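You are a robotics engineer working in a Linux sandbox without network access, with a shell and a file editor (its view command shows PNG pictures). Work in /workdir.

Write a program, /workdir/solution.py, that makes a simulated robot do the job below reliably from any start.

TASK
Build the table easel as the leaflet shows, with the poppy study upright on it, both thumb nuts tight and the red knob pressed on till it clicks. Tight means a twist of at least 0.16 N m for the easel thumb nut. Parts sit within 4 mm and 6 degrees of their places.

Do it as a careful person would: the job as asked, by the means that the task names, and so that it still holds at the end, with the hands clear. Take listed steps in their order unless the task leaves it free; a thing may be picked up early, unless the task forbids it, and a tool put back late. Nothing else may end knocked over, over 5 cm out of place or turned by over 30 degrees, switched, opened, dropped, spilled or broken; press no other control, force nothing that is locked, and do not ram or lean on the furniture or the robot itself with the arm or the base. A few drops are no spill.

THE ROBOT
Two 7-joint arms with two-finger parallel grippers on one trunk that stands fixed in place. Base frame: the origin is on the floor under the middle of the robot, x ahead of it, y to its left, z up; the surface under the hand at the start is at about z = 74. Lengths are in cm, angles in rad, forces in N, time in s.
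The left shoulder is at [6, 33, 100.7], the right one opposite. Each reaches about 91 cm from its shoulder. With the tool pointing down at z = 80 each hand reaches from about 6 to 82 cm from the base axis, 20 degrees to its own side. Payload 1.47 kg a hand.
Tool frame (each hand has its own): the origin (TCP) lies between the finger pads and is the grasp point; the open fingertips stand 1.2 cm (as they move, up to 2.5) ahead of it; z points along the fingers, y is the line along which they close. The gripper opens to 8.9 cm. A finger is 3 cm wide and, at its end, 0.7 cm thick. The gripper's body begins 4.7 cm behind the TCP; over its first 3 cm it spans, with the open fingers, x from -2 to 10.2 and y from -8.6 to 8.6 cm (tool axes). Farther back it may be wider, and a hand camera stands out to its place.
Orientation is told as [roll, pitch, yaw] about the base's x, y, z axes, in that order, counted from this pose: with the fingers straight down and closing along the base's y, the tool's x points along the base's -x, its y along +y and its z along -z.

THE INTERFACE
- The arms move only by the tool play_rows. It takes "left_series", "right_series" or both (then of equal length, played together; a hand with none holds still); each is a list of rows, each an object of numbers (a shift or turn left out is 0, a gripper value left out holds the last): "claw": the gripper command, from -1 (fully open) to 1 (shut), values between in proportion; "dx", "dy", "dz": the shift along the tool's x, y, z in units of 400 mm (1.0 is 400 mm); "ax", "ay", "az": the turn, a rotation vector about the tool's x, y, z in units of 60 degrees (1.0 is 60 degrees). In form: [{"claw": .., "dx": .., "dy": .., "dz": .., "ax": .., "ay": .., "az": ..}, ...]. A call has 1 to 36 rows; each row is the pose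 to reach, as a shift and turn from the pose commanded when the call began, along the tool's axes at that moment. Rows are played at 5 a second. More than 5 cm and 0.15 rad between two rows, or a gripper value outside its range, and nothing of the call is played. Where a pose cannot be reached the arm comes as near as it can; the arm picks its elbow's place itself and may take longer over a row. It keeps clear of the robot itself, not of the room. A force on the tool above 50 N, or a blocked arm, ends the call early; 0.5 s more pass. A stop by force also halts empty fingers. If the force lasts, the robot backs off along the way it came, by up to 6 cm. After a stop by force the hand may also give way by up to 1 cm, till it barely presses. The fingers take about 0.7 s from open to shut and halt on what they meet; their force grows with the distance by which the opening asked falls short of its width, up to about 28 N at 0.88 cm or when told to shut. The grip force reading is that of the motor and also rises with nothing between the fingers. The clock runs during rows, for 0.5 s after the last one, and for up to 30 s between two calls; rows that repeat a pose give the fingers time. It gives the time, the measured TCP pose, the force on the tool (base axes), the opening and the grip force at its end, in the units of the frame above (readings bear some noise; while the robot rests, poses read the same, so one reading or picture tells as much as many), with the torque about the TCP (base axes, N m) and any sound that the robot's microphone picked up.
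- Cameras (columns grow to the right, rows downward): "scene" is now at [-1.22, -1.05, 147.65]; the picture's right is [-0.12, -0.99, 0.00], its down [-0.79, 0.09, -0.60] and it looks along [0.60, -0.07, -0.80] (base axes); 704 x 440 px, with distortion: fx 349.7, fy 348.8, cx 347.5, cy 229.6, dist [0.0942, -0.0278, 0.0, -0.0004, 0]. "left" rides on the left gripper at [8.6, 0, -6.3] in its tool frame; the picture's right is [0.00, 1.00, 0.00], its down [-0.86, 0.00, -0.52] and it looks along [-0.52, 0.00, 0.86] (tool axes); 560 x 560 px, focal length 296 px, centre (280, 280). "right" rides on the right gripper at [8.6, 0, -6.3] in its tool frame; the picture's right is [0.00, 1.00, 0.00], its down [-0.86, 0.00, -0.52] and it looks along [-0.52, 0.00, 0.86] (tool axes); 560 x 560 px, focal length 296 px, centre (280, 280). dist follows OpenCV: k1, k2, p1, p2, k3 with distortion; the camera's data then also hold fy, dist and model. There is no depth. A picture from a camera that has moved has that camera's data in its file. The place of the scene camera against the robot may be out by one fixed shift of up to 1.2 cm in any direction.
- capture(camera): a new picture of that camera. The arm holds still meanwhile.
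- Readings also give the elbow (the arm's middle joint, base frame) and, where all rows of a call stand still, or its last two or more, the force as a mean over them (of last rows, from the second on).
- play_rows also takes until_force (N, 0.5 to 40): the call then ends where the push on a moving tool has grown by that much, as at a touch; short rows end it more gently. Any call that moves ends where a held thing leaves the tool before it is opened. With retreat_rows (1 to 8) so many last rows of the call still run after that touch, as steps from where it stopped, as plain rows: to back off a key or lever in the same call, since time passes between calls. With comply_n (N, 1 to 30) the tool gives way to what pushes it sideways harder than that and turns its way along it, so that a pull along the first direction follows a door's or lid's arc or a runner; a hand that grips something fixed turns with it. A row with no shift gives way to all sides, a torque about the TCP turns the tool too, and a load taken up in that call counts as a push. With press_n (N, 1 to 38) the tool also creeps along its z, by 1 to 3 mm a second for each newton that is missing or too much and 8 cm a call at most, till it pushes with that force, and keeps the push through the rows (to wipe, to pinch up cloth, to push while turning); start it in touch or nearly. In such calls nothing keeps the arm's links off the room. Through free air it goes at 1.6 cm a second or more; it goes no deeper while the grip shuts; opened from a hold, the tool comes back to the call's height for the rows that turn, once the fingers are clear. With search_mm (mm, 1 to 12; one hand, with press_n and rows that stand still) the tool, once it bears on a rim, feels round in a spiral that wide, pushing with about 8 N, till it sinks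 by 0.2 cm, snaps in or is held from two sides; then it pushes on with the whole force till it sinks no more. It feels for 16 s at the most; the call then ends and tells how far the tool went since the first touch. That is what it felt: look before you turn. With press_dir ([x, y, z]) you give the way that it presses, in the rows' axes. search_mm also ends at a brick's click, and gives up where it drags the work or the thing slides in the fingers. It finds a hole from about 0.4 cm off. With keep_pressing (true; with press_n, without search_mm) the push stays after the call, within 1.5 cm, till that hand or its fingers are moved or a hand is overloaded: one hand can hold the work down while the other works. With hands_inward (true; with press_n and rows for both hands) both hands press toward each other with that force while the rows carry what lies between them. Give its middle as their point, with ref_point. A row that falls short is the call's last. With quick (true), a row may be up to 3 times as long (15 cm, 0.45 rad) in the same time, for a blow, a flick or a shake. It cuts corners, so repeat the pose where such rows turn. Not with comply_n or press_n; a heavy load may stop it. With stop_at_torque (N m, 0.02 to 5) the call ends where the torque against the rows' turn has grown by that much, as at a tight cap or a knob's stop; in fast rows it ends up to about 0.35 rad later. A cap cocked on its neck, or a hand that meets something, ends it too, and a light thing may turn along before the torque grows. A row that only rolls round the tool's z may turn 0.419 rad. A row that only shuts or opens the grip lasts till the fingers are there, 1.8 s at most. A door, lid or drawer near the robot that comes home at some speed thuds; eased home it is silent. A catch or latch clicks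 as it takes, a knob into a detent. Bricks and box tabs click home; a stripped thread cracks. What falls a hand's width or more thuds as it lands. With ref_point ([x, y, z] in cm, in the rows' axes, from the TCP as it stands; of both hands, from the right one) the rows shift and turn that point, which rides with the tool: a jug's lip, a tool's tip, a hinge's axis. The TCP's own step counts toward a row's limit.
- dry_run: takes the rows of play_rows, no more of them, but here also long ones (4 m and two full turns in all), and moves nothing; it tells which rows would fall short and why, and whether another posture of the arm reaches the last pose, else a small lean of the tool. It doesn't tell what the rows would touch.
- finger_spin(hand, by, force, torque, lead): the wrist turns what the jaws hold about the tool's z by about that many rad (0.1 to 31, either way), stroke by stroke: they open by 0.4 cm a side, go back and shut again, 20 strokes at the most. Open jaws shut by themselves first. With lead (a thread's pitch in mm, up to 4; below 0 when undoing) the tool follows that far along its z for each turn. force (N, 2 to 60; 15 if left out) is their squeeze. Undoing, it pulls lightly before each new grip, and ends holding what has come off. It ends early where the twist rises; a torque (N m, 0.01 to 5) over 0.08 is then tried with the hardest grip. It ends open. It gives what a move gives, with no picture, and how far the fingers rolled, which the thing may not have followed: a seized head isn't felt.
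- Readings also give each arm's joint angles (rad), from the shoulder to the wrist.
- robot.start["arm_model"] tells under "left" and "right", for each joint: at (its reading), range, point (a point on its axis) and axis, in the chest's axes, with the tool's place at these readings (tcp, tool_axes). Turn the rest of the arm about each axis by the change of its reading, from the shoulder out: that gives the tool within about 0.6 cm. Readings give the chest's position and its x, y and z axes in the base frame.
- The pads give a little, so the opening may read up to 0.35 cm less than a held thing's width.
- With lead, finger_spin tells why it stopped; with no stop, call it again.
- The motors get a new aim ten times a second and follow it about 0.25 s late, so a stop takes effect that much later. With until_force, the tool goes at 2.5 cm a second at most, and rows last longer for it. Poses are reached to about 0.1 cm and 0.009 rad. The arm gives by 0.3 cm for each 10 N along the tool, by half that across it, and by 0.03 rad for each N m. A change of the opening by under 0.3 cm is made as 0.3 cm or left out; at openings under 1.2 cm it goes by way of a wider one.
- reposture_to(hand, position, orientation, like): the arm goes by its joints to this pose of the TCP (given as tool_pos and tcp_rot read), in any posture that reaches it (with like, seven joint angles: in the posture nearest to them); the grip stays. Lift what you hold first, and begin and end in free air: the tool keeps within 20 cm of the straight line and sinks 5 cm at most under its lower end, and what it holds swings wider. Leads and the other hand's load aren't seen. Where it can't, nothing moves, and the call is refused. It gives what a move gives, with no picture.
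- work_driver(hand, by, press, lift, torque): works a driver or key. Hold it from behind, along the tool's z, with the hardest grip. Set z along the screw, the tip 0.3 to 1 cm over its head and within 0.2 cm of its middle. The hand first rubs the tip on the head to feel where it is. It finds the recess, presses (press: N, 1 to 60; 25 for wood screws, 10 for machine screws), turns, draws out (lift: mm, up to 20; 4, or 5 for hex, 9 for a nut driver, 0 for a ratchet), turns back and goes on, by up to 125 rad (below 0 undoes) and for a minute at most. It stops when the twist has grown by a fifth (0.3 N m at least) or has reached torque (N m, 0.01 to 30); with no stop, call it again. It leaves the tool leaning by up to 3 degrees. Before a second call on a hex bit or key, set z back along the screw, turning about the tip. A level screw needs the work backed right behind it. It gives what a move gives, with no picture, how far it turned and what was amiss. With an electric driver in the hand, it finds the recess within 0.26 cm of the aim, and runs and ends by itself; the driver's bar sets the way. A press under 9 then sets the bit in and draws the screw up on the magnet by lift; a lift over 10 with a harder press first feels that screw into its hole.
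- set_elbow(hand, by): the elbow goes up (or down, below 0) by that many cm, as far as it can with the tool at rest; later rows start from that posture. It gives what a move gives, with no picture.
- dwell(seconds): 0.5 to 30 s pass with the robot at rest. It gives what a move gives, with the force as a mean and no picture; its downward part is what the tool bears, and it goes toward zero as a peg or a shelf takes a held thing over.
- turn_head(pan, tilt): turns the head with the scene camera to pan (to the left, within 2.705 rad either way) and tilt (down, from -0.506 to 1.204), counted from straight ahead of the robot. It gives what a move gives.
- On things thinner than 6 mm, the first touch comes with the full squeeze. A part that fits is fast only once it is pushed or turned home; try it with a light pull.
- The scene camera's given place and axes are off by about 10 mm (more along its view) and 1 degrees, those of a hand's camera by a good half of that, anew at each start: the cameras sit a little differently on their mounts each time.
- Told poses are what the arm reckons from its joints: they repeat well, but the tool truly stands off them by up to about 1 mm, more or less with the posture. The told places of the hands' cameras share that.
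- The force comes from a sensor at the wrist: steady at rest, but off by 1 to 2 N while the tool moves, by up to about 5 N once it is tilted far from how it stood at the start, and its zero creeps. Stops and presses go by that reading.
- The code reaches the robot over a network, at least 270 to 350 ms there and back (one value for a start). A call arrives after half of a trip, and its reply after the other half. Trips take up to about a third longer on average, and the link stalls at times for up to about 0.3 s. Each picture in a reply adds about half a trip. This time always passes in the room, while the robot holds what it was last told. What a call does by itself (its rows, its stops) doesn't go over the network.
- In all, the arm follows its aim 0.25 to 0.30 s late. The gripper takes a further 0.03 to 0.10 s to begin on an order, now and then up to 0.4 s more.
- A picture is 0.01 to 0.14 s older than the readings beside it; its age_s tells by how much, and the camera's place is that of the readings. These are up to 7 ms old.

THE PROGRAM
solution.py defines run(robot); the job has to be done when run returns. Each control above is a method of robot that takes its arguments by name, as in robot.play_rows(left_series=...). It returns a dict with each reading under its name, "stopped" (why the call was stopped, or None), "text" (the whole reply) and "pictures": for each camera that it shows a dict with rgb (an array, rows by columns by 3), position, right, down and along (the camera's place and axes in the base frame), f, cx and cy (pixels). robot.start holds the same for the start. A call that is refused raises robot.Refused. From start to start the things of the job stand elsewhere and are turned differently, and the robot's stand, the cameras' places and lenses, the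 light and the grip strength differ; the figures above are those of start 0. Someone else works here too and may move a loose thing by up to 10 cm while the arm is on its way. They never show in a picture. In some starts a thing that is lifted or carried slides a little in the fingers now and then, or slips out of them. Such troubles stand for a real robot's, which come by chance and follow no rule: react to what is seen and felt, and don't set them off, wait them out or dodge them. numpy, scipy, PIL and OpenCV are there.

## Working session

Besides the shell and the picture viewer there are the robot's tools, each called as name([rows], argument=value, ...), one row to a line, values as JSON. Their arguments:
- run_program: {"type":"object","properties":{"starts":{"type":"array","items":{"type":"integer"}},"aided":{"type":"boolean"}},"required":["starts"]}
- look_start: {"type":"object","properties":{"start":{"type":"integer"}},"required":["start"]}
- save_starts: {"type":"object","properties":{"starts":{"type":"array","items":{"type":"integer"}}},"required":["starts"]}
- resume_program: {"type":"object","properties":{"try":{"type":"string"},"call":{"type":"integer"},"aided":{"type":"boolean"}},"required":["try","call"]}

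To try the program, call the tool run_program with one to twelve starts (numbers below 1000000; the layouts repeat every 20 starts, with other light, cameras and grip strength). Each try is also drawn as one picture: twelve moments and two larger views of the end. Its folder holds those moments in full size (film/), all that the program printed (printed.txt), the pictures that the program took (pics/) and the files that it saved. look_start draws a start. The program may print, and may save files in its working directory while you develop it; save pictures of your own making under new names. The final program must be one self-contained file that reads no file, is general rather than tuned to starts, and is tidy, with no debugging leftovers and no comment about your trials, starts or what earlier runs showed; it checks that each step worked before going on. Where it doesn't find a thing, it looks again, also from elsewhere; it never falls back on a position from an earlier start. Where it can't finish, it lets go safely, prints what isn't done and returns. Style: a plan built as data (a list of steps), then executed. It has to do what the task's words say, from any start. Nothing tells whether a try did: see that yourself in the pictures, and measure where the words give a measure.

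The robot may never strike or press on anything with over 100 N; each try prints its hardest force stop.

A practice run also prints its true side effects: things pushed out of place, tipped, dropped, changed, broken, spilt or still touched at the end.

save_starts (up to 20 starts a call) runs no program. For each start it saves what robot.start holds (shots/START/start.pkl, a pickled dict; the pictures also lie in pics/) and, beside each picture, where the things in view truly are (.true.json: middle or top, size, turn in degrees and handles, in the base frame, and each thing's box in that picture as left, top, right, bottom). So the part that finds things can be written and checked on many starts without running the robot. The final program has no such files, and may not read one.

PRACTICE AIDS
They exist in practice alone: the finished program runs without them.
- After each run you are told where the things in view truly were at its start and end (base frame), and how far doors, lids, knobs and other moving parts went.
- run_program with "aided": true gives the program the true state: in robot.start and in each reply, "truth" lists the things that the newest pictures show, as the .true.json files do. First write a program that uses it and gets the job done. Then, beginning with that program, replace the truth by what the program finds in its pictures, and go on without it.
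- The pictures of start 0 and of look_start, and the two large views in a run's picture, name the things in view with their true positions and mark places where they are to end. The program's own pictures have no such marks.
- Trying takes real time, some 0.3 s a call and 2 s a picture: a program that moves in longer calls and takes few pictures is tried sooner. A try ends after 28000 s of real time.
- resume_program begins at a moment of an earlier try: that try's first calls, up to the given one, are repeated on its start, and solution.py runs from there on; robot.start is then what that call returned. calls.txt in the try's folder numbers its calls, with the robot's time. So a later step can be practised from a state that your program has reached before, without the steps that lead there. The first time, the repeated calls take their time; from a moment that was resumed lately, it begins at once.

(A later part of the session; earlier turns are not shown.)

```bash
    if isinstance(x, np.ndarray): return np.array2string(x, precision=3, suppress_small=True, max_line_width=300).replace("\n", "")
    if isinstance(x, (float, np.floating)): return f"{x:.3f}"
    if isinstance(x, (tuple, list)): return "[" + " ".join(map(_fmt, x)) + "]"
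    return str(x)
def LOG(*a):
    r = _ROBOT[0]; _F.write(f"{r.n:4d} {r.t:6.1f} " + " ".join(map(_fmt, a)) + "\n"); _F.flush()
def SHOW(views, sightings):
    _N[0] += 1
    out = []
    for v in views:
        out.append((v.call, [(s.linearise([])[0].astype('f4'), s.miss.astype('f4'), s.trust.astype('f4')) for s in sightings if s.view is v and len(s)]))
    with open("show.pkl", "ab") as f: pickle.dump((_N[0], out), f)
    return f"#{_N[0]}"
_capture = Arm.capture
def _cap(self, other):
    v = _capture(self, other); v.call = _ROBOT[0].n; return v
Arm.capture = _cap
def save_state(b, name):
    sc = b.scene; ref = lambda c: None if c is None else ('base' if c is sc.base else c.side)
    st = dict(things=[(ref(t.carrier), None if t.guess is None else (t.guess.T, t.guess.nominal), t.offset, t.seat) for t in sc.things],
              top=sc.top, bare=sc.bare, edge=sc.near_edge, site=b.site, built={k: sc.things.index(t) for k, t in b.built.items()},
              mounts=[a.mount.T for a in b.arms], model={k: _START[k] for k in ("arm_model", "chest position", "chest axes")},
              pos=[_ROBOT[0].last[s + "_tool_pos"] for s in ("left", "right")], call=_ROBOT[0].n)
    pickle.dump(st, open(f"state_{name.replace(' ', '_')}.pkl", "wb")); LOG("STATE", name)
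def load_state(b, st):
    sc = b.scene
    for t, (c, g, o, seat) in zip(sc.things, st["things"]):
        t.carrier = sc.base if c == 'base' else None; t.offset = o; t.seat = seat
        if g is not None: t.guess = Guess(g[1]); t.guess.T = g[0]
    sc.top, sc.bare, sc.near_edge, b.site = st["top"], st["bare"], st["edge"], st["site"]
    b.built = {k: sc.things[i] for k, i in st["built"].items()}
    for a, T in zip(b.arms, st["mounts"]): a.mount.T = T
def run(robot):
    global _START
    robot = _ROBOT[0] = Logged(robot); st = None
    if RESUME:
        st = pickle.load(open(RESUME, "rb")); robot.start = {**st["model"], **robot.start}; robot.n = st["call"]
    _START = robot.start
    b = Builder(robot); done = None
    try:
        if st: load_state(b, st)
        else: b.take_stock(); save_state(b, "stock")
        for step in PLAN:
            if step.name in b.built: continue
            LOG("==== STEP", step.name)
            b.do(step); done = step.name; save_state(b, step.name)
            if step.name == UNTIL: break
    except Trouble as e:
        LOG("TROUBLE", traceback.format_exc()); print("trouble:", e)
    except Exception as e:
        LOG("CRASH", traceback.format_exc()); print("crash:", repr(e))
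    print("done up to", done, "t", robot.t, "wall", round(time.time() - robot.t0))
E
python3 - <<'E'
s=open('/workdir/logger.py').read()
s=s.replace('s.f = open(','s.last = robot.start; s.f = open(').replace('s.put(name, k, o); return o','s.put(name, k, o)\n            if "left_tool_pos" in o: s.last = o\n            return o')
open('/workdir/logger.py','w').write(s)
E
cat > mk.py <<'E'
"""mk.py [until] [resume state]: writes the development solution.py"""
import sys, dev
until=sys.argv[1] if len(sys.argv)>1 else ''; res=sys.argv[2] if len(sys.argv)>2 else ''
extra=open(sys.argv[3]).read() if len(sys.argv)>3 else ''
open('/workdir/solution.py','w').write(dev.source()+open('logger.py').read()+open('devrun.py').read()+f'UNTIL={until!r}\nRESUME={res and "/workdir/"+res!r}\n'+extra)
E
cat > fake.py <<'E'
"""plans whole jobs against a kinematic stand-in for the robot, without pictures"""
from dev import *
import traceback
VERB=[0]; T0=[0.]
def LOG(*a):
    if VERB[0]>1 or VERB[0] and a[0] in('grasp','clearing','relay','base track','drag','seating','viewpoints','viewpoint failed:','====','retire'): print('   ',round(T0[0]),*[np.round(x,2).tolist() if isinstance(x,(float,np.ndarray,np.floating)) else x for x in a])
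def SHOW(*a): return ''
exec(compile(source(),'all.py','exec')); open('all.py','w').write(source())
class Fake:
    class Refused(Exception): pass
    def __init__(s,start):
        s.start=start; s.state={k:v for k,v in start.items() if k not in('pictures','text')}; s.state['stopped']=None; s.state['text']=''; s.t=0; s.L={k:Linkage(start,k) for k in('left','right')}; s.short=0
    def put(s,side,T,q):
        s.state[side+'_tool_pos']=T[:3,3].copy(); s.state[side+'_tcp_rot']=Rotation.from_matrix(T[:3,:3]@DOWN).as_euler('xyz'); s.state[side+'_joint angles']=q; T0[0]=s.t; return dict(s.state)
    def reposture_to(s,hand,position,orientation,like):
        s.t+=1.1+seconds(np.array(like),np.array(s.state[hand+'_joint angles']))
        return s.put(hand,pose(position,Rotation.from_euler('xyz',orientation).as_matrix()@DOWN),np.array(like))
    def play_rows(s,until_force=None,**k):
        side='left' if 'left_series' in k else 'right'; arm=s.b.arms[side=='right']; q=arm.joints[None]; rows=k[side+'_series']; s.t+=1+.2*len(rows)
        for r in rows:
            T=arm.aim@from_twist(np.array([r[c] for c in('dx','dy','dz','ax','ay','az')])*np.repeat([40,PI/3],3)); q,ok=s.L[side].follow(q,T[None])
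            if not ok[0]: s.short+=1; print('      row falls short',side,T[:3,3].round(1),q.round(2)); break
        if 'claw' in r: s.state[side+'_opening']=max(4.45*(1-r['claw']),s.width if r['claw']>.99 else 0)
        return s.put(side,T,q[0])
    def finger_spin(s,hand,**k): s.t+=40; return dict(s.state,stopped='tight')
class FB(Builder):
    def look(s,*arms): s.robot.t+=.4*len(arms); return []
    def grasp(s,thing,stance): s.robot.width=stance.grip.width; return super().grasp(thing,stance)
def job(n):
    r=Fake(load(n)); b=r.b=FB(r); b.robot=r; sc=b.scene; sc.measure=lambda views,things,wide=1:[1]*len(things)
    M,th,sc.bare,sc.top,sc.near_edge=pickle.load(open(f'v/scene{n}.pkl','rb'))
    for t,(name,T) in zip(sc.things,th): assert t.kind.name==name; t.set(T)
    sc.base.guess=Guess(sc.base.T); sc.base.offset=SAME
    t0=time.time(); events=[]
    sh=b.shift_thing
    def shift_thing(thing,*a): events.append(thing.kind.name); return sh(thing,*a)
    b.shift_thing=shift_thing
    dr=b.drag
    def drag(track): events.append('DRAG'); return dr(track)
    b.drag=drag
    try:
        for step in PLAN: LOG('====',step.name); b.do(step)
        res='ok'
    except Trouble as e:
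        res=f'{step.name}: {e}'
        if VERB[0]: traceback.print_exc(limit=-3)
    print(n,res,'| site',np.round(b.site,2) if b.site is not None else None,'t',round(r.t),'cpu',round(time.time()-t0),'short',r.short,events,flush=True)
    return b
if __name__=='__main__':
    a=sys.argv[1:]; VERB[0]=a.count('-v'); a=[int(x) for x in a if x!='-v']
    for n in a or [n for n in range(20) if os.path.exists(f'v/scene{n}.pkl')]: b=job(n)
E
sed -i 's/^def LOG(\*a):$/def SHOW(*a): return ""\ndef LOG(*a):/' d3.py; python3 d3.py && python3 fake.py 0 -v 2>&1 | tail -60
```

```text
0 [0.9 5.3 0.3] 34.8 missing [] bad []
1 [0.8 5.  0.3] 24.9 missing [] bad [('beaker', [0.3, 0.0])]
2 [0.7 5.6 0.4] 29.7 missing [] bad []
3 [0.7 5.7 0.3] 24.6 missing [] bad []
4 [0.8 5.7 0.3] 39.6 missing [] bad [('upright', [0.25, 0.01]), ('upright', [0.26, 0.0])]
5 [0.7 5.5 0.3] 19.8 missing [] bad []
6 [0.8 5.4 0.4] 29.7 missing [] bad []
7 [0.8 5.7 0.4] 29.7 missing [] bad []
8 [0.9 6.4 0.4] 29.7 missing [] bad []
9 [0.7 7.2 0.4] 39.9 missing [] bad []
14 [0.8 6.  0.4] 39.9 missing [] bad []
16 [0.8 5.9 0.4] 34.8 missing [] bad [('upright', [0.29, 0.0])]
Traceback (most recent call last):
  File "all.py", line 2071, in do
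    self.put_in(step)
    ~~~~~~~~~~~^^^^^^
  File "all.py", line 2053, in put_in
    self.travel(arm, stance.hover, stance.q, stance.sweep())
    ~~~~~~~~~~~^^^^^^^^^^^^^^^^^^^^^^^^^^^^^^^^^^^^^^^^^^^^^
  File "all.py", line 1385, in travel
    raise Trouble(f"there is no clear way for the {arm.side} arm")
Trouble: there is no clear way for the left arm
    0 ==== base
    0 base track 5.76 [[63.47, -7.11, -0.69], [59.0, -4.0, -0.15]]
    0 clearing ledge
    0 grasp ledge right 4 0.22 [50.12, 0.73, 78.08]
    28 grasp base right 4 0.1 [59.83, -2.46, 78.01]
    40 drag 16 of 16
    49 ==== right upright
    49 grasp upright left 3 0.3 [62.71, 23.38, 76.99]
    62 seating left 0.46
    68 viewpoints 30 22 [1.6, 1.65, 1.71]
    68 viewpoint failed: there is no clear way for the right arm
    87 ==== left upright
    87 grasp upright left 3 0.32 [49.59, 32.57, 76.98]
    101 seating left 0.54
    107 viewpoints 37 13 [1.11, 1.95, 1.96]
    122 ==== right brace
    122 relay brace
    122 grasp brace left 4 6.33 [69.82, 6.7, 78.05]
    150 grasp brace left 0 0.07 [57.34, 26.06, 79.17]
    161 seating left 0.87
    165 viewpoints 10 7 [1.57, 1.59, 1.85]
    182 ==== left brace
    182 relay brace
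    182 grasp brace left 5 6.26 [75.22, 6.53, 78.37]
    205 grasp brace left 0 0.24 [53.8, 31.09, 79.17]
    218 seating left 0.72
    220 viewpoints 30 15 [1.3, 2.07, 2.11]
    235 ==== right pin
    235 grasp pin left 0 0.94 [40.04, -16.0, 77.63]
    251 seating left 1.09
    259 viewpoints 51 1 [3.22]
    273 ==== left pin
    273 grasp pin left 0 0.96 [39.33, -19.73, 77.63]
    286 seating left 1.11
0 left pin: there is no clear way for the left arm | site [59.   -4.   -0.15] t 287 cpu 5 short 0 ['ledge', 'DRAG', 'brace', 'brace']
```

```bash
cd /workdir; ls; wc -l src/*.py; cat src/a_math.py src/b_shapes.py src/c_hand.py
```

```text
all.py
ba0.py
cal006.pkl
cal12L.npy
cal12left.npy
cal12right.npy
d1.py
d2.py
d3.py
d4.py
d5.py
dev.py
devrun.py
fake.py
geo.py
kin0.py
lib0.py
logger.py
mk.py
montage.py
pics
runs
shots
solution.py
src
start0
t0.py
t1.py
t2.py
t3.py
t4.py
t5.py
t6.py
t7.py
t8.py
v
x1.py
x2.py
   179 src/a_math.py
   123 src/b_shapes.py
    29 src/c_hand.py
   261 src/d_vision.py
   190 src/e_arm.py
   216 src/f_parts.py
   240 src/g_scene.py
   230 src/h_motion.py
   237 src/i_handle.py
   368 src/j_build.py
  2073 total
"""Builds the table easel from its loose parts, in the order of the leaflet.

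The hand cameras are calibrated on the fingers and the easel base. Every part is found by its
colour and outline and then located by fitting its edges. A part is gripped in a way that suits
both its pick-up and its place, lined up with its place by sight, and pushed home by feel.
Lengths are in cm, angles in rad, poses are 4 x 4 matrices in the robot's base frame.
"""
import functools
import itertools
from dataclasses import dataclass

import cv2
import numpy as np
from scipy import ndimage
from scipy.spatial.transform import Rotation

# ---------------------------------------------------------------------------- poses and boxes

X, Y, Z = np.eye(3)
SAME = np.eye(4)
PI = np.pi
TABLE = 74.0


def unit(v):
    v = np.asarray(v, float)
    return v / np.maximum(np.linalg.norm(v, axis=-1, keepdims=True), 1e-12)


def pose(position=(0, 0, 0), axes=None):
    T = np.eye(4)
    T[:3, 3] = position
    if axes is not None:
        T[:3, :3] = axes
    return T


def shift(x=0.0, y=0.0, z=0.0):
    return pose((x, y, z))


def turn(axis, angle):
    return pose(axes=cv2.Rodrigues(np.asarray(axis, float) * angle)[0])


def inv(T):
    return pose(-T[:3, :3].T @ T[:3, 3], T[:3, :3].T)


def moved(T, points):
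    return np.asarray(points, float) @ T[:3, :3].T + T[:3, 3]


def from_twist(v):
    """The pose for a shift (first three numbers) and a rotation vector (last three)."""
    return pose(v[:3], cv2.Rodrigues(np.array(v[3:], float))[0])


def to_twist(T):
    return np.r_[T[:3, 3], Rotation.from_matrix(T[:3, :3]).as_rotvec()]


def gap(A, B):
    """Distance and angle between two poses."""
    v = to_twist(inv(A) @ B)
    return np.linalg.norm(v[:3]), np.linalg.norm(v[3:])


def between(A, B, shares):
    v = to_twist(inv(A) @ B)
    return [A @ from_twist(v * s) for s in shares]


def yaw_of(T):
    return np.arctan2(T[1, 0], T[0, 0])


def along(T, way, shares):
    """The pose, or each of the poses, shifted by each share of a vector."""
    poses = np.repeat(np.asarray(T)[..., None, :, :], len(shares), -3)
    poses[..., :3, 3] += np.outer(shares, way)
    return poses


def aligned(T, other, axis):
    """The axes of T, turned just enough to share one of their own directions with the other pose."""
    a, b = T[:3, :3] @ axis, other[:3, :3] @ axis
    return turn(unit(np.cross(a, b)), np.arccos(np.clip(a @ b, -1, 1)))[:3, :3] @ T[:3, :3]


def wrapped(angle):
    return (angle + PI) % (2 * PI) - PI


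class Boxes:
    """A set of oriented boxes: middles, axes (as columns) and half sizes."""

    def __init__(self, middle=(), axes=(), half=()):
        self.middle = np.reshape(np.asarray(middle, float), (-1, 3))
        self.axes = np.reshape(np.asarray(axes, float), (-1, 3, 3))
        self.half = np.reshape(np.asarray(half, float), (-1, 3))

    @staticmethod
    def of(*corner_pairs):
        lo, hi = np.array(corner_pairs, float).transpose(1, 0, 2)
        return Boxes((lo + hi) / 2, [np.eye(3)] * len(lo), abs(hi - lo) / 2)

    @staticmethod
    def join(sets):
        sets = [Boxes()] + list(sets)
        return Boxes(*(np.concatenate([getattr(s, k) for s in sets])
                       for k in ("middle", "axes", "half")))

    def __len__(self):
        return len(self.middle)

    def __add__(self, other):
        return Boxes.join([self, other])

    def __getitem__(self, index):
        return Boxes(self.middle[index], self.axes[index], self.half[index])

    def at(self, T):
        """The boxes carried to one pose, or to each of several poses in turn."""
        T = np.reshape(T, (-1, 1, 4, 4))
        middle = (T[..., :3, :3] @ self.middle[..., None])[..., 0] + T[..., :3, 3]
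        return Boxes(middle, T[..., :3, :3] @ self.axes, np.tile(self.half, (len(T), 1)))

    def grown(self, by):
        return Boxes(self.middle, self.axes, np.maximum(self.half + by, 0.01))

    def extent(self):
        return (abs(self.axes) @ self.half[..., None])[..., 0]

    def corners(self):
        signs = np.array(list(itertools.product((-1, 1), repeat=3)))
        return self.middle[:, None] + (self.half[:, None] * signs) @ self.axes.transpose(0, 2, 1)

    def hide(self, points, eye):
        """Which of the points have a box between them and the eye."""
        if not len(self) or not len(points):
            return np.zeros(len(points), bool)
        start = ((eye - self.middle)[:, None] @ self.axes)
        way = (points - eye) @ self.axes
        way = np.where(abs(way) < 1e-9, 1e-9, way)
        a, b = (-self.half[:, None] - start) / way, (self.half[:, None] - start) / way
        enter, leave = np.minimum(a, b).max(2), np.maximum(a, b).min(2)
        return ((enter < leave) & (enter < 1) & (leave > 0)).any(0)

    def touch(self, others, within=0.0):
        return bool((self.clearance(others, within + 0.1) < within).any())

    def clearance(self, others, enough=3.0):
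        """For each box its gap to the nearest of the others, by separating axes."""
        result = np.full(len(self), float(enough))
        if not len(self) or not len(others):
            return result
        near = np.ones((len(self), len(others)), bool)
        mine, theirs = self.extent() + enough, others.extent()
        for k in range(3):
            near &= (abs(self.middle[:, k, None] - others.middle[:, k])
                     < mine[:, k, None] + theirs[:, k])
        i, j = np.nonzero(near)
        C = self.axes[i].transpose(0, 2, 1) @ others.axes[j]
        t = ((others.middle[j] - self.middle[i])[:, None] @ self.axes[i])[:, 0]
        a, b, A = self.half[i], others.half[j], abs(C)
        best = np.maximum((abs(t) - a - (A @ b[..., None])[..., 0]).max(1),
                          (abs(t[:, None] @ C)[:, 0] - b - (a[:, None] @ A)[:, 0]).max(1))
        for m, n in itertools.product(range(3), repeat=2):
            m1, m2, n1, n2 = (m + 1) % 3, (m + 2) % 3, (n + 1) % 3, (n + 2) % 3
            apart = (abs(t[:, m2] * C[:, m1, n] - t[:, m1] * C[:, m2, n])
                     - a[:, m1] * A[:, m2, n] - a[:, m2] * A[:, m1, n]
                     - b[:, n1] * A[:, m, n2] - b[:, n2] * A[:, m, n1])
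            length = np.sqrt(np.maximum(1 - C[:, m, n] ** 2, 0))
            best = np.maximum(best, np.where(length > 0.05, apart / (length + 1e-9), -np.inf))
        np.minimum.at(result, i, best)
        return result


# ---------------------------------------------------------------------------- shapes

def spread(n):
    """n numbers in 0..1 such that those under any limit lie evenly along the list."""
    return (np.arange(n) * 0.61803398875 + 0.3) % 1


class Shape:
    """What a thing looks like (edge points, round flanks) and the room that it takes (boxes)."""
    SPACING = 0.12

    def __init__(self):
        self.edges = np.zeros((0, 14))    # point, tangent, the two faces' normals, rank, spacing
        self.flanks = []
        self.marks = []
        self.hull = Boxes()
        self.core = Boxes()

    @property
    def body(self):
        """The hull without pegs and studs."""
        volume = self.hull.half.prod(1)
        return self.hull[volume > 0.03 * volume.max()]

    def mark(self, colour, normal, *points):
        """Points that show a telling colour from the side of the normal."""
        self.marks.append((colour, np.array(points, float), normal))
        return self

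    def _add(self, points, tangents, normal_a, normal_b, spacing):
        n = len(points)
        columns = [np.broadcast_to(v, (n, 3)) for v in (points, tangents, normal_a, normal_b)]
        self.edges = np.vstack([self.edges, np.column_stack(columns + [spread(n), [spacing] * n])])
        return self

    def line(self, a, b, normal_a, normal_b):
        a, b = np.asarray(a, float), np.asarray(b, float)
        length = np.linalg.norm(b - a)
        inset = min(0.12, length / 3) / length
        shares = np.linspace(inset, 1 - inset, max(1, int(length / self.SPACING) - 1))
        return self._add(a + shares[:, None] * (b - a), unit(b - a), normal_a, normal_b,
                         self.SPACING)

    def ring(self, middle, axis, radius, hole=False, faces=((1, 0), (0, 1))):
        """A round edge; faces gives its two faces' normals as (along the axis, outward)."""
        n = max(24, int(2 * PI * radius / self.SPACING))
        a = (np.arange(n)[:, None] + 0.5) * 2 * PI / n
        u = unit(np.cross(axis, X if abs(axis[0]) < 0.5 else Y))
        out = np.cos(a) * u + np.sin(a) * np.cross(axis, u)
        normals = [unit(s * axis + r * out) for s, r in (((1, 0), (1, 0)) if hole else faces)]
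        return self._add(middle + radius * out, np.cross(axis, out), *normals, 2 * PI * radius / n)

    def window(self, x, y, z, half_x, half_y, side=1):
        """The rim of an oblong hole in a level face."""
        c = [(x + i * half_x, y + j * half_y, z) for i, j in ((-1, -1), (1, -1), (1, 1), (-1, 1))]
        for k in range(4):
            self.line(c[k - 1], c[k], side * Z, side * Z)
        return self

    def prism(self, outline, axis, lo, hi, ends=(True, True)):
        """A counter-clockwise outline, drawn out along x (outline in y, z) or z (in x, y)."""
        u, v, w = (Y, Z, X) if axis == "x" else (X, Y, Z)
        corners = np.array([a * u + b * v for a, b in outline])
        sides = np.roll(corners, -1, 0) - corners
        normals = unit(np.cross(sides, w))
        for k, corner in enumerate(corners):
            for level, face in itertools.compress(((lo, -w), (hi, w)), ends):
                self.line(corner + level * w, corner + sides[k] + level * w, normals[k], face)
            if np.cross(normals[k - 1], normals[k]) @ w > 0.55:
                self.line(corner + lo * w, corner + hi * w, normals[k - 1], normals[k])
        return self

    def solid(self, lo, hi):
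        self.hull += Boxes.of((lo, hi))
        self.core += Boxes.of((lo, hi)).grown(-0.03)
        return self

    def block(self, lo, hi):
        outline = [(lo[0], lo[1]), (hi[0], lo[1]), (hi[0], hi[1]), (lo[0], hi[1])]
        return self.prism(outline, "z", lo[2], hi[2]).solid(lo, hi)

    def rod(self, radius, lo, hi, axis=Z, ends=(True, True)):
        """A cylinder about an axis through the origin."""
        self.flanks.append((lo * axis, hi * axis, radius))
        for level, side, shown in zip((lo, hi), (-1, 1), ends):
            if shown:
                self.ring(level * axis, side * axis, radius)
        upright = np.eye(4) if axis[2] else turn(X, -PI / 2)
        for angle in np.arange(4) * PI / 4 if radius > 1.5 else (0, PI / 2):
            wide, narrow = radius * np.array((0.97, 0.4) if radius > 1.5 else (1.0, 0.65))
            self.hull += Boxes.of(((-wide, -narrow, lo), (wide, narrow, hi))).at(
                upright @ turn(Z, angle))
        inner = 0.68 * radius
        self.core += Boxes.of(((-inner, -inner, lo + 0.03), (inner, inner, hi - 0.03))).at(upright)
        return self

    def outline(self, eye, spacing):
        """Points and tangents of the edges that face the eye, about spacing (rad) apart."""
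        e = self.edges
        sight = eye - e[:, :3]
        distance = np.linalg.norm(sight, axis=1)
        facing = np.maximum((e[:, 6:9] * sight).sum(1), (e[:, 9:12] * sight).sum(1)) / distance
        across = np.linalg.norm(np.cross(e[:, 3:6], sight), axis=1) / distance
        keep = (facing > 0.03) & (e[:, 12] * spacing < e[:, 13] * across / distance)
        points, tangents = [e[keep, :3]], [e[keep, 3:6]]
        for a, b, radius in self.flanks:
            axis = unit(b - a)
            out = eye - a - axis * ((eye - a) @ axis)
            far = np.linalg.norm(out)
            if far > 1.2 * radius:
                away = np.linalg.norm(eye - (a + b) / 2)
                n = max(1, int(np.linalg.norm(b - a) * far / away ** 2 / spacing))
                line = a + (np.arange(n)[:, None] + 0.5) / n * (b - a)
                for side in (-1, 1):
                    lean = radius / far
                    normal = (lean * out + side * np.sqrt(1 - lean ** 2) * np.cross(axis, out))
                    points.append(line + radius * normal / far)
                    tangents.append(np.tile(axis, (n, 1)))
        points, tangents = np.vstack(points), np.vstack(tangents)
        keep = ~self.core.hide(points, eye)
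        return points[keep], tangents[keep]


# ---------------------------------------------------------------------------- the gripper

DOWN = np.diag([-1.0, 1.0, -1.0])
CAMERA = shift(8.62, 0, -6.28) @ turn(Y, -0.5439) @ turn(Z, PI / 2)
WIDE_OPEN = 8.9
TIP_CORNER = 1.35


def finger_reach(opening):
    """How far the fingertips stand ahead of the TCP; they swing on 5.5 cm links."""
    return np.sqrt(5.5 ** 2 - (opening / 2 - 0.904) ** 2) - 2.954


def hand_boxes(opening):
    """The gripper in its tool frame: fingertips, pads, knuckles, body, and last the camera."""
    tip, pad = finger_reach(opening), opening / 2
    fingers = [((-wide, side * pad, tip - root), (wide, side * (pad + thick), tip - end))
               for wide, thick, root, end in ((TIP_CORNER, 0.65, 0.3, 0), (1.6, 0.65, 1.3, 0.3),
                                              (1.6, 1.25, 3.7, 1.3), (1.3, 2.2, 5.0, 3.7))
               for side in (-1, 1)]
    links = 6 + 0.3 * opening
    return Boxes.of(*fingers, ((-1.3, -links, -9.5), (1.3, -pad, tip - 5)),
                    ((-1.3, pad, -9.5), (1.3, links, tip - 5)),
                    ((-2.1, -4, -7.7), (2.1, 4, -4.7)), ((-3.8, -5, -15), (3.8, 5, -7.7)),
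                    ((-5.8, -3, -11.7), (-3.3, 3, -8)), ((-4.2, -4.2, -29), (4.2, 4.2, -15)),
                    ((3.5, -0.7, -12.5), (6.5, 0.7, -9.3)), ((6.5, -0.7, -10.5), (8.5, 0.7, -7.8)),
                    ((7.5, -1.5, -9.4), (11.0, 1.5, -5.8)))
```

```bash
cd /workdir; cat src/d_vision.py src/e_arm.py
```

```text
# ---------------------------------------------------------------------------- fitting edges

COLOURS = dict(    # lower and upper bounds on View.tint
    table=((-0.9, -0.06, -0.09), (0.5, 0.065, 0.11)),
    beech=((-0.45, 0.06, 0.05), (0.5, 0.3, 0.32)),
    walnut=((-2.0, 0.08, -0.15), (-0.28, 0.38, 0.22)),
    brass=((-1.5, -0.15, 0.36), (1.0, 0.4, 3.0)),
    red=((-2.0, 0.45, -1.0), (1.0, 3.0, 0.03)),
    clay=((-3.0, 0.38, -0.05), (1.0, 1.2, 0.5)),
    green=((-3.0, -3.0, -0.3), (0.0, -0.16, 0.2)),
    white=((-1.5, -0.15, -1.0), (1.0, 0.1, -0.1)),
    poppy=((-2.0, 0.3, -1.0), (1.0, 3.0, 1.0)),
    dark=((-5.0, -1.0, -1.0), (-0.55, 1.0, 1.0)))


class Guess:
    """A pose, with what is expected of it: a home pose and the covariance of a twist from there."""

    def __init__(self, T=SAME, cm=0.1, rad=0.01):
        self.T = self.nominal = T
        self.doubt(cm, rad)

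    def doubt(self, cm, rad, loose=1):
        """Opens the pose to a new fit. In the directions marked loose it is expected where it
        last was, in the others where it nominally belongs."""
        self.home = self.nominal @ from_twist(to_twist(inv(self.nominal) @ self.T) * loose)
        self.cov = np.diag(np.r_[np.ones(3) * cm, np.ones(3) * rad] ** 2)


def resolve(chain):
    """The product of a chain of poses and guesses, and the frame of each guess in it."""
    T, frames = np.eye(4), []
    for link in chain:
        T = T @ (link.T if isinstance(link, Guess) else link)
        if isinstance(link, Guess):
            frames.append((link, T))
    return T, frames


class View:
    """One picture, with the chain of poses that leads to its camera."""
    MIX = np.float32([[0.33, 0.45, 0.22], [1.3, -1.3, 0.0], [0.45, 0.45, -0.9]])

    def __init__(self, picture, chain, robot):
        self.rgb = np.asarray(picture["rgb"])[..., :3]
        self.chain, self.robot = chain, robot
        self.f = float(picture["f"])
        self.centre = np.array([picture["cx"], picture["cy"]], float) - 0.5
        self.size = np.array(self.rgb.shape[1::-1])
        mixed = cv2.transform(self.rgb.astype(np.float32), self.MIX)
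        smooth = cv2.GaussianBlur(mixed, (0, 0), 0.6)
        smooth[..., 1:] = cv2.GaussianBlur(mixed[..., 1:], (0, 0), 1.0)
        light = cv2.blur(smooth[..., 0], (21, 21))[..., None] + 40
        self.slopes = [cv2.Scharr(smooth, cv2.CV_32F, *d) / (32 * light) for d in ((1, 0), (0, 1))]

    @property
    def T(self):
        return resolve(self.chain)[0]

    def project(self, points):
        local = moved(inv(self.T), points)
        depth = np.maximum(local[..., 2:], 1e-3)
        return self.f * local[..., :2] / depth + self.centre, depth[..., 0]

    def contains(self, pixels, border=4):
        return ((pixels > border) & (pixels < self.size - 1 - border)).all(-1)

    def clear_of(self, boxes):
        """A mask of the pixels that none of the boxes covers."""
        mask = np.ones(self.rgb.shape[:2], np.uint8)
        for corners in moved(inv(self.T), boxes.corners()):
            a, b = corners[corners[:, 2] > 1, None], corners[corners[:, 2] <= 1]
            if len(a):
                cuts = a + (b - a) * (1 - a[..., 2:]) / (b - a)[..., 2:]
                points = np.vstack([a[:, 0], cuts.reshape(-1, 3)])
                pixels = self.f * points[:, :2] / points[:, 2:] + self.centre
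                cv2.fillConvexPoly(mask, cv2.convexHull(np.int32(pixels.round())), 0)
        return mask

    def tint(self):
        """Log brightness, red over green and green over blue, against the table nearby."""
        logs = np.log(cv2.GaussianBlur(self.rgb.astype(np.float32), (0, 0), 0.8) + 8)
        tint = cv2.transform(logs, np.float32([[1 / 3] * 3, [1, -1, 0], [0, 1, -1]]))
        coarse = tint[4::8, 4::8]
        top = 1 - self.clear_of(Boxes.of(((40, -56, TABLE - 1), (86, 40, TABLE))))
        sample = coarse[(top * self.clear_of(self.robot))[4::8, 4::8] & (coarse[..., 2] > 0.12) > 0]
        sample = sample[::1 + len(sample) // 600] if len(sample) else coarse[::3, ::3].reshape(-1, 3)
        kin = np.exp(-(((sample[:, None] - sample) / (0.25, 0.02, 0.03)) ** 2).sum(2) / 2)
        table = sample[kin.sum(1).argmax()]
        for width in (12, 7, 4):
            like = np.exp(-(((coarse - table) / (0.25, 0.025, 0.05)) ** 2).sum(2) / 2)
            table = ((cv2.GaussianBlur(like[..., None] * coarse, (0, 0), width) + 0.01 * table)
                     / (cv2.GaussianBlur(like, (0, 0), width)[..., None] + 0.01))
        return tint - cv2.resize(np.float32(table), tuple(self.size))

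    def shows(self, colour):
        return cv2.inRange(self.tint, *COLOURS[colour]) // 255

    def strength(self, pixels, normals, reach):
        """How clear an edge lies at each step along the normals, from -reach to reach."""
        steps = np.arange(-reach, reach + 1, dtype=np.float32)
        grid = pixels[:, None] + steps[:, None] * normals[:, None]
        along = (normals[:, ::-1] * (1, -1))[:, None]
        grids = [np.float32(grid + k * along) for k in (-1.3, 0, 1.3)]
        gx, gy = (sum(cv2.remap(s, g, None, cv2.INTER_LINEAR) for g in grids) / 3
                  for s in self.slopes)
        nx, ny = np.float32(normals.T)[:, :, None, None]
        across = np.linalg.norm(gx * nx + gy * ny, axis=2)
        return np.maximum(across - 0.5 * np.linalg.norm(gx * ny - gy * nx, axis=2), 0)


class Sighting:
    """The edges of one shape that a view should show, and where the picture has them."""
    STEP = 4.0
    FAINT = 0.02

    def __init__(self, view, shape, chain, blockers=None):
        self.view, self.shape, self.chain = view, shape, chain
        self.blockers = Boxes() if blockers is None else blockers
        self.select()

    def select(self):
        T, eye = resolve(self.chain)[0], self.view.T[:3, 3]
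        points, tangents = self.shape.outline(moved(inv(T), eye), self.STEP / self.view.f)
        pixels, depth = self.view.project(moved(T, points))
        keep = np.flatnonzero(self.view.contains(pixels) & (depth > 2))
        keep = keep[~self.blockers.hide(moved(T, points[keep]), eye)]
        self.points, self.tangents = points[keep], tangents[keep]
        self.miss = np.full(len(keep), np.inf)
        self.trust = np.zeros(len(keep))

    def __len__(self):
        return len(self.points)

    def linearise(self, free):
        """Pixels, edge normals, and how the edges move along those with the free guesses."""
        T, own = resolve(self.chain)
        C, others = resolve(self.view.chain)
        world = moved(T, self.points)
        local = moved(inv(C), world)
        flat = local[:, :2] / local[:, 2:]
        t = self.tangents @ T[:3, :3].T @ C[:3, :3]
        normals = unit(t[:, :2] - flat * t[:, 2:])[:, ::-1] * (1, -1)
        pull = np.column_stack([normals, -(normals * flat).sum(1)]) * self.view.f / local[:, 2:]
        pull = pull @ C[:3, :3].T
        J = np.zeros((len(world), 6 * len(free)))
        for frames, sign in ((own, 1), (others, -1)):
            for guess, F in frames:
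                if guess in free:
                    k = 6 * free.index(guess)
                    J[:, k:k + 3] += sign * pull @ F[:3, :3]
                    J[:, k + 3:k + 6] += sign * np.cross(world - F[:3, 3], pull) @ F[:3, :3]
        return self.view.f * flat + self.view.centre, normals, J

    def match(self, reach):
        """Takes for each point the clearest edge nearby."""
        pixels, normals, _ = self.linearise([])
        g = self.view.strength(pixels, normals, int(np.ceil(reach)) + 1)
        left, mid, right = g[:, :-2], g[:, 1:-1], g[:, 2:]
        steps = np.arange(mid.shape[1]) - mid.shape[1] // 2
        peak = (mid >= left) & (mid > right)
        offset = steps + peak * 0.5 * (right - left) / np.maximum(2 * mid - left - right, 1e-9)
        clear = peak * mid ** 2 / (mid ** 2 + self.FAINT ** 2)
        rows, best = np.arange(len(g)), (clear / (1 + (offset / reach * 1.5) ** 2)).argmax(1)
        self.found = pixels + offset[rows, best, None] * normals
        self.trust = clear[rows, best]
        self.miss = offset[rows, best]

    def support(self):
        """The number of points that lie on an edge of the picture."""
        return float((np.minimum(self.trust / 0.4, 1) * (abs(self.miss) < 1.2)).sum())


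def support(sightings):
    """The share of the expected edges that the pictures bear out."""
    return sum(s.support() for s in sightings) / max(sum(len(s) for s in sightings), 12)


def marked(sightings):
    """The share of the shapes' marks that show the colour that they should have."""
    right, count = 0.5, 1
    for s in sightings:
        T, eye = resolve(s.chain)[0], s.view.T[:3, 3]
        for colour, points, normal in s.shape.marks:
            points = moved(T, points)
            pixels, _ = s.view.project(points)
            keep = (s.view.contains(pixels) & ~s.blockers.hide(points, eye)
                    & (unit(eye - points) @ T[:3, :3] @ normal > 0.2))
            if keep.any():
                columns, rows = np.int32(pixels[keep].round()).T
                right, count = right + s.view.shows(colour)[rows, columns].mean(), count + 1
    return right / count


def search(sightings, guess, cov):
    """Moves a guess to where the edges agree best, anywhere within the covariance."""
    root = np.linalg.cholesky(cov + 1e-12 * np.eye(6))
    tables, slopes = [], []
    parts = [(s, *s.linearise([guess])) for s in sightings if len(s)]
    if not parts:
        return False
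    swing = np.percentile(np.linalg.norm(np.vstack([p[3] for p in parts]) @ root, axis=1), 90)
    if swing < 0.8:
        return False
    reach = int(min(3 * swing + 2, 70))
    every = max(1, sum(len(p[0]) for p in parts) // 220)
    for s, pixels, normals, J in parts:
        g = s.view.strength(pixels[::every], normals[::every], reach)
        tables.append(g ** 2 / (g ** 2 + (1.5 * s.FAINT) ** 2))
        slopes.append(J[::every] @ root)
    table, slope = np.vstack(tables), np.float32(np.vstack(slopes))
    table = np.pad(table - ndimage.uniform_filter1d(table, 9) * 0.5, ((0, 0), (1, 1)))
    first = (np.arange(len(table)) * table.shape[1])[:, None]
    random = np.random.default_rng(0)
    tried, blur = np.vstack([np.zeros(6), random.normal(size=(2500, 6)) * 1.2]), min(swing / 4, 4)
    for _ in range(6):
        soft = ndimage.gaussian_filter1d(table, max(blur, 0.6)).ravel()
        at = np.clip(slope @ np.float32(tried.T) + reach + 1.5, 0, table.shape[1] - 1)
        score = soft[first + at.astype(np.int32)].mean(0)
        score = score / max(score.max(), 1e-6) - 0.008 * (tried ** 2).sum(1)
        best = tried[np.argsort(-score)[:40]]
        stiffness = slope.T @ slope / len(slope) / max(blur, 0.5) ** 2 + 4 * np.eye(6)
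        jitter = random.normal(size=(1000, 6)) @ np.linalg.inv(np.linalg.cholesky(stiffness))
        tried, blur = np.vstack([best, np.repeat(best, 25, 0) + 0.6 * jitter]), blur * 0.6
    guess.T = guess.T @ from_twist(root @ best[0])
    return True


def fit(sightings, free, rough=(), reaches=(3.5, 2.5, 1.8)):
    """Adjusts the free guesses so that the edges meet. Each (guess, covariance) in rough is
    searched for first."""
    prior = np.zeros((6 * len(free),) * 2)
    for k, g in enumerate(free):
        prior[6 * k:6 * k + 6, 6 * k:6 * k + 6] = np.linalg.inv(g.cov + 1e-12 * np.eye(6))
    for guess, cov in rough:
        touched = [s for s in sightings if any(link is guess for link in s.chain + s.view.chain)]
        if search(touched, guess, cov):
            for s in touched:
                s.select()
    sightings = [s for s in sightings if len(s)]
    H = prior
    for reach in reaches:
        for s in sightings:
            s.match(reach)
        for scale in (reach / 2, reach / 3, reach / 3):
            away = np.concatenate([to_twist(inv(g.home) @ g.T) for g in free])
            H, b = prior.copy(), -prior @ away
            for s in sightings:
                pixels, normals, J = s.linearise(free)
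                s.miss = ((s.found - pixels) * normals).sum(1)
                weight = 1.5 * s.trust / (1 + (s.miss / scale) ** 2) ** 2
                H += J.T @ (weight[:, None] * J)
                b += J.T @ (weight * s.miss)
            for g, step in zip(free, np.linalg.solve(H, b).reshape(-1, 6)):
                g.T = g.T @ from_twist(step)
    cov = np.linalg.inv(H)
    for k, g in enumerate(free):
        g.home, g.cov = g.T, cov[6 * k:6 * k + 6, 6 * k:6 * k + 6]


# ---------------------------------------------------------------------------- the arms

class Trouble(Exception):
    """A step did not go as planned."""


class Linkage:
    """The kinematics of one arm, for many postures at once."""
    WRISTS = ((0.0, 1.3), (1.5, 1.0), (-1.5, 1.0), (0.0, -0.7))
    NATURAL = np.array([0.0, 0.0, 0.5, 0.0, 0.12, 0.0, 0.0])
    LEVER = 25.0

    def __init__(self, start, side):
        model = start["arm_model"][side]
        chest = pose(start["chest position"], Rotation.from_matrix(
            np.transpose(start["chest axes"])).as_matrix())
        self.zero = np.array(model["at"], float)
        self.points = moved(chest, model["point"])
        self.axes = unit(model["axis"]) @ chest[:3, :3].T
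        self.tool = chest @ pose(model["tcp"], Rotation.from_matrix(
            np.transpose(model["tool_axes"])).as_matrix())
        self.shoulder = self.points[0]
        self.low, self.high = np.transpose(model["range"]) + [[0.1], [-0.1]]
        self.low[3], self.high[3] = 0.35, 2.4
        self.screws = np.zeros((7, 4, 4))
        self.screws[:, :3, :3] = np.cross(np.eye(3), self.axes[:, None])
        self.screws[:, :3, 3] = np.cross(self.points, self.axes)

    def forward(self, q):
        """Tool poses, and each joint's point and axis."""
        angle = (q - self.zero)[..., None, None]
        steps = (np.eye(4) + np.sin(angle) * self.screws
                 + (1 - np.cos(angle)) * (self.screws @ self.screws))
        for k in range(1, 7):
            steps[:, k] = steps[:, k - 1] @ steps[:, k]
        turned = steps[..., :3, :3]
        return (steps[:, 6] @ self.tool, (turned @ self.points[..., None])[..., 0]
                + steps[..., :3, 3], (turned @ self.axes[..., None])[..., 0])

    def strain(self, q):
        """How awkward the postures are, and the slope of that."""
        over = np.maximum(q - self.high + 0.4, 0) + np.minimum(q - self.low - 0.4, 0)
        flat = np.maximum(0.45 - abs(q[:, 5]), 0)
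        slope = 2 * self.NATURAL * q + 8 * over
        slope[:, 5] -= 8 * flat * np.sign(q[:, 5])
        return (self.NATURAL * q ** 2 + 4 * over ** 2).sum(1) + 4 * flat ** 2, slope

    def follow(self, q, goals, rounds=8, relax=0.0):
        """Postures near q that reach the goals, and whether they do."""
        for k in range(rounds + 1):
            T, points, axes = self.forward(q)
            error = np.hstack([(goals[:, :3, 3] - T[:, :3, 3]) / self.LEVER, Rotation.from_matrix(
                goals[:, :3, :3] @ T[:, :3, :3].transpose(0, 2, 1)).as_rotvec()])
            if k == rounds:
                return q, np.linalg.norm(error, axis=1) < 0.004
            J = np.concatenate([np.cross(axes, T[:, None, :3, 3] - points) / self.LEVER, axes], 2)
            drift = -relax * self.strain(q)[1] * (k < rounds - 4)
            error -= (drift[:, None] @ J)[:, 0]
            step = drift + (J @ np.linalg.solve(J.transpose(0, 2, 1) @ J + 5e-4 * np.eye(6),
                                                error[..., None]))[..., 0]
            q = q + step / np.maximum(abs(step).max(1, keepdims=True) / 0.45, 1)
            if relax and k < rounds // 3:
                q[:, 6] = wrapped(q[:, 6])
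                q[:, :6] = np.clip(q[:, :6], self.low[:6], self.high[:6])
            else:
                q = np.clip(q, self.low, self.high)

    def solve(self, goals):
        """Easy postures for the goals: the goals' indices and the postures."""
        wrist = goals[:, :3, 3] - 22 * goals[:, :3, 2] - self.shoulder
        index = np.repeat(np.flatnonzero(np.linalg.norm(wrist, axis=1) < 74), len(self.WRISTS))
        q = np.tile([0, 0.1, 0, 1.5, 0, 0, 0], (len(index), 1))
        if not len(index):
            return index, q
        q[:, 0] = np.arctan2(wrist[index, 1], wrist[index, 0]) * np.sign(self.axes[0, 2])
        q[:, 4:6] = np.tile(self.WRISTS, (len(index) // len(self.WRISTS), 1))
        T, _, axes = self.forward(q)
        now, wanted = T[:, :3, 0], goals[index, :3, 0]
        q[:, 6] = np.arctan2((np.cross(now, wanted) * axes[:, 6]).sum(1), (now * wanted).sum(1))
        q, reached = self.follow(q, goals[index], 30, relax=0.15)
        return index[reached], q[reached]

    def links(self, q):
        """Four boxes for each posture: upper arm, two parts of the forearm, wrist."""
        T, p, axes = self.forward(q)
        back = T[:, :3, 2]
        elbow_end = p[:, 3] + 0.45 * (p[:, 4] - p[:, 3])
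        a = np.stack([p[:, 1], p[:, 3], elbow_end, p[:, 5]], 1)
        b = np.stack([p[:, 3], elbow_end, p[:, 5], T[:, :3, 3] - 24.7 * back], 1)
        along = unit(b - a)
        across = unit(np.cross(axes[:, [3, 3, 3, 5]], along))
        half = np.zeros(a.shape) + [[6.5, 8.5, 6.0], [6.0, 8.5, 5.0], [5.0, 5.5, 3.5], [4.6, 6.0, 4.2]]
        half[..., 2] += np.linalg.norm(b - a, axis=2) / 2
        return Boxes((a + b) / 2, np.stack([across, np.cross(along, across), along], 3), half)


class Arm:
    """One arm with its gripper and camera."""

    def __init__(self, robot, side):
        self.robot, self.side = robot, side
        self.linkage = Linkage(robot.start, side)
        self.mount = Guess(cm=(0.45, 0.45, 0.9), rad=0.01)
        self.load, self.grip = None, None
        self.read(robot.start)
        self.aim = self.tool

    def read(self, reply):
        self.reply = reply
        value = {key.removeprefix(self.side + "_"): v for key, v in reply.items()}
        self.tool = pose(value["tool_pos"],
                         Rotation.from_euler("xyz", value["tcp_rot"]).as_matrix() @ DOWN)
        self.chain = [self.tool]
        self.joints = np.array(value["joint angles"], float)
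        self.opening = float(value["opening"])
        self.force = np.array(value["contact_force"], float)

    def command(self, name, **arguments):
        try:
            self.read(getattr(self.robot, name)(**arguments))
        except self.robot.Refused as refusal:
            raise Trouble(f"{name} was refused: {refusal}") from None
        LOG("  ", self.side, name, self.reply["stopped"], "force", self.force, "opening", self.opening)
        if self.load and "left the tool" in (self.reply["stopped"] or ""):
            self.aim = self.tool
            raise Trouble(f"the {self.load.kind.name} slipped out of the fingers")

    def play(self, poses, opening=None, **options):
        """Plays the poses as rows; tells whether the last one was reached."""
        for first in range(0, len(poses), 36):
            rows = []
            for T in poses[first:first + 36]:
                twist = to_twist(inv(self.aim) @ T) / np.repeat([40, PI / 3], 3)
                rows.append(dict(zip(("dx", "dy", "dz", "ax", "ay", "az"), map(float, twist))))
                if opening is not None:
                    rows[-1]["claw"] = float(np.clip(1 - 2 * opening / WIDE_OPEN, -1, 1))
            self.command("play_rows", **{f"{self.side}_series": rows}, **options)
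            distance, angle = gap(T, self.tool)
            if self.reply["stopped"] or distance > 0.6 or angle > 0.04:
                self.aim = self.tool
                return False
            self.aim = T
        return True

    def path(self, *goals, step=3.5, start=None):
        poses = [self.aim if start is None else start]
        for goal in goals:
            distance, angle = gap(poses[-1], goal)
            n = int(max(distance / step, angle / 0.11)) + 1
            poses += between(poses[-1], goal, np.arange(1, n + 1) / n)
        return poses[1:]

    def move(self, *goals, step=3.5, opening=None, **options):
        return self.play(self.path(*goals, step=step), opening, **options)

    def set_fingers(self, opening):
        if abs(opening - self.opening) > 0.25:
            self.play([self.aim], opening)

    def swing(self, goal, q):
        angles = Rotation.from_matrix(goal[:3, :3] @ DOWN).as_euler("xyz")
        self.command("reposture_to", hand=self.side, position=goal[:3, 3].tolist(),
                     orientation=angles.tolist(), like=q.tolist())
        self.aim = goal
        if self.reply["stopped"] or gap(goal, self.tool)[0] > 1.0:
            self.aim = self.tool
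            raise Trouble(f"the {self.side} arm was stopped on its way")

    def hand(self, opening=None):
        """The gripper and what it holds, in the tool frame."""
        boxes = hand_boxes(self.opening if opening is None else opening)
        if self.load:
            boxes += self.load.shape.hull.at(self.load.local)
        return boxes

    def boxes(self):
        return self.linkage.links(self.joints[None]) + self.hand().at(self.tool)

    def capture(self, other):
        """A picture. The other arm may stand in it."""
        picture = self.robot.capture(camera=self.side)["pictures"][self.side]
        axes = np.column_stack([picture[key] for key in ("right", "down", "along")])
        tool = pose(picture["position"], Rotation.from_matrix(axes).as_matrix()) @ inv(CAMERA)
        self.chain = [tool, Guess(cm=0.08, rad=0.003)]
        robot = hand_boxes(self.opening)[:-3].grown(0.1).at(tool)
        robot += other.linkage.links(other.joints[None])
        robot += hand_boxes(other.opening).grown(0.15).at(other.tool)
        return View(picture, self.chain + [CAMERA, self.mount], robot)
```

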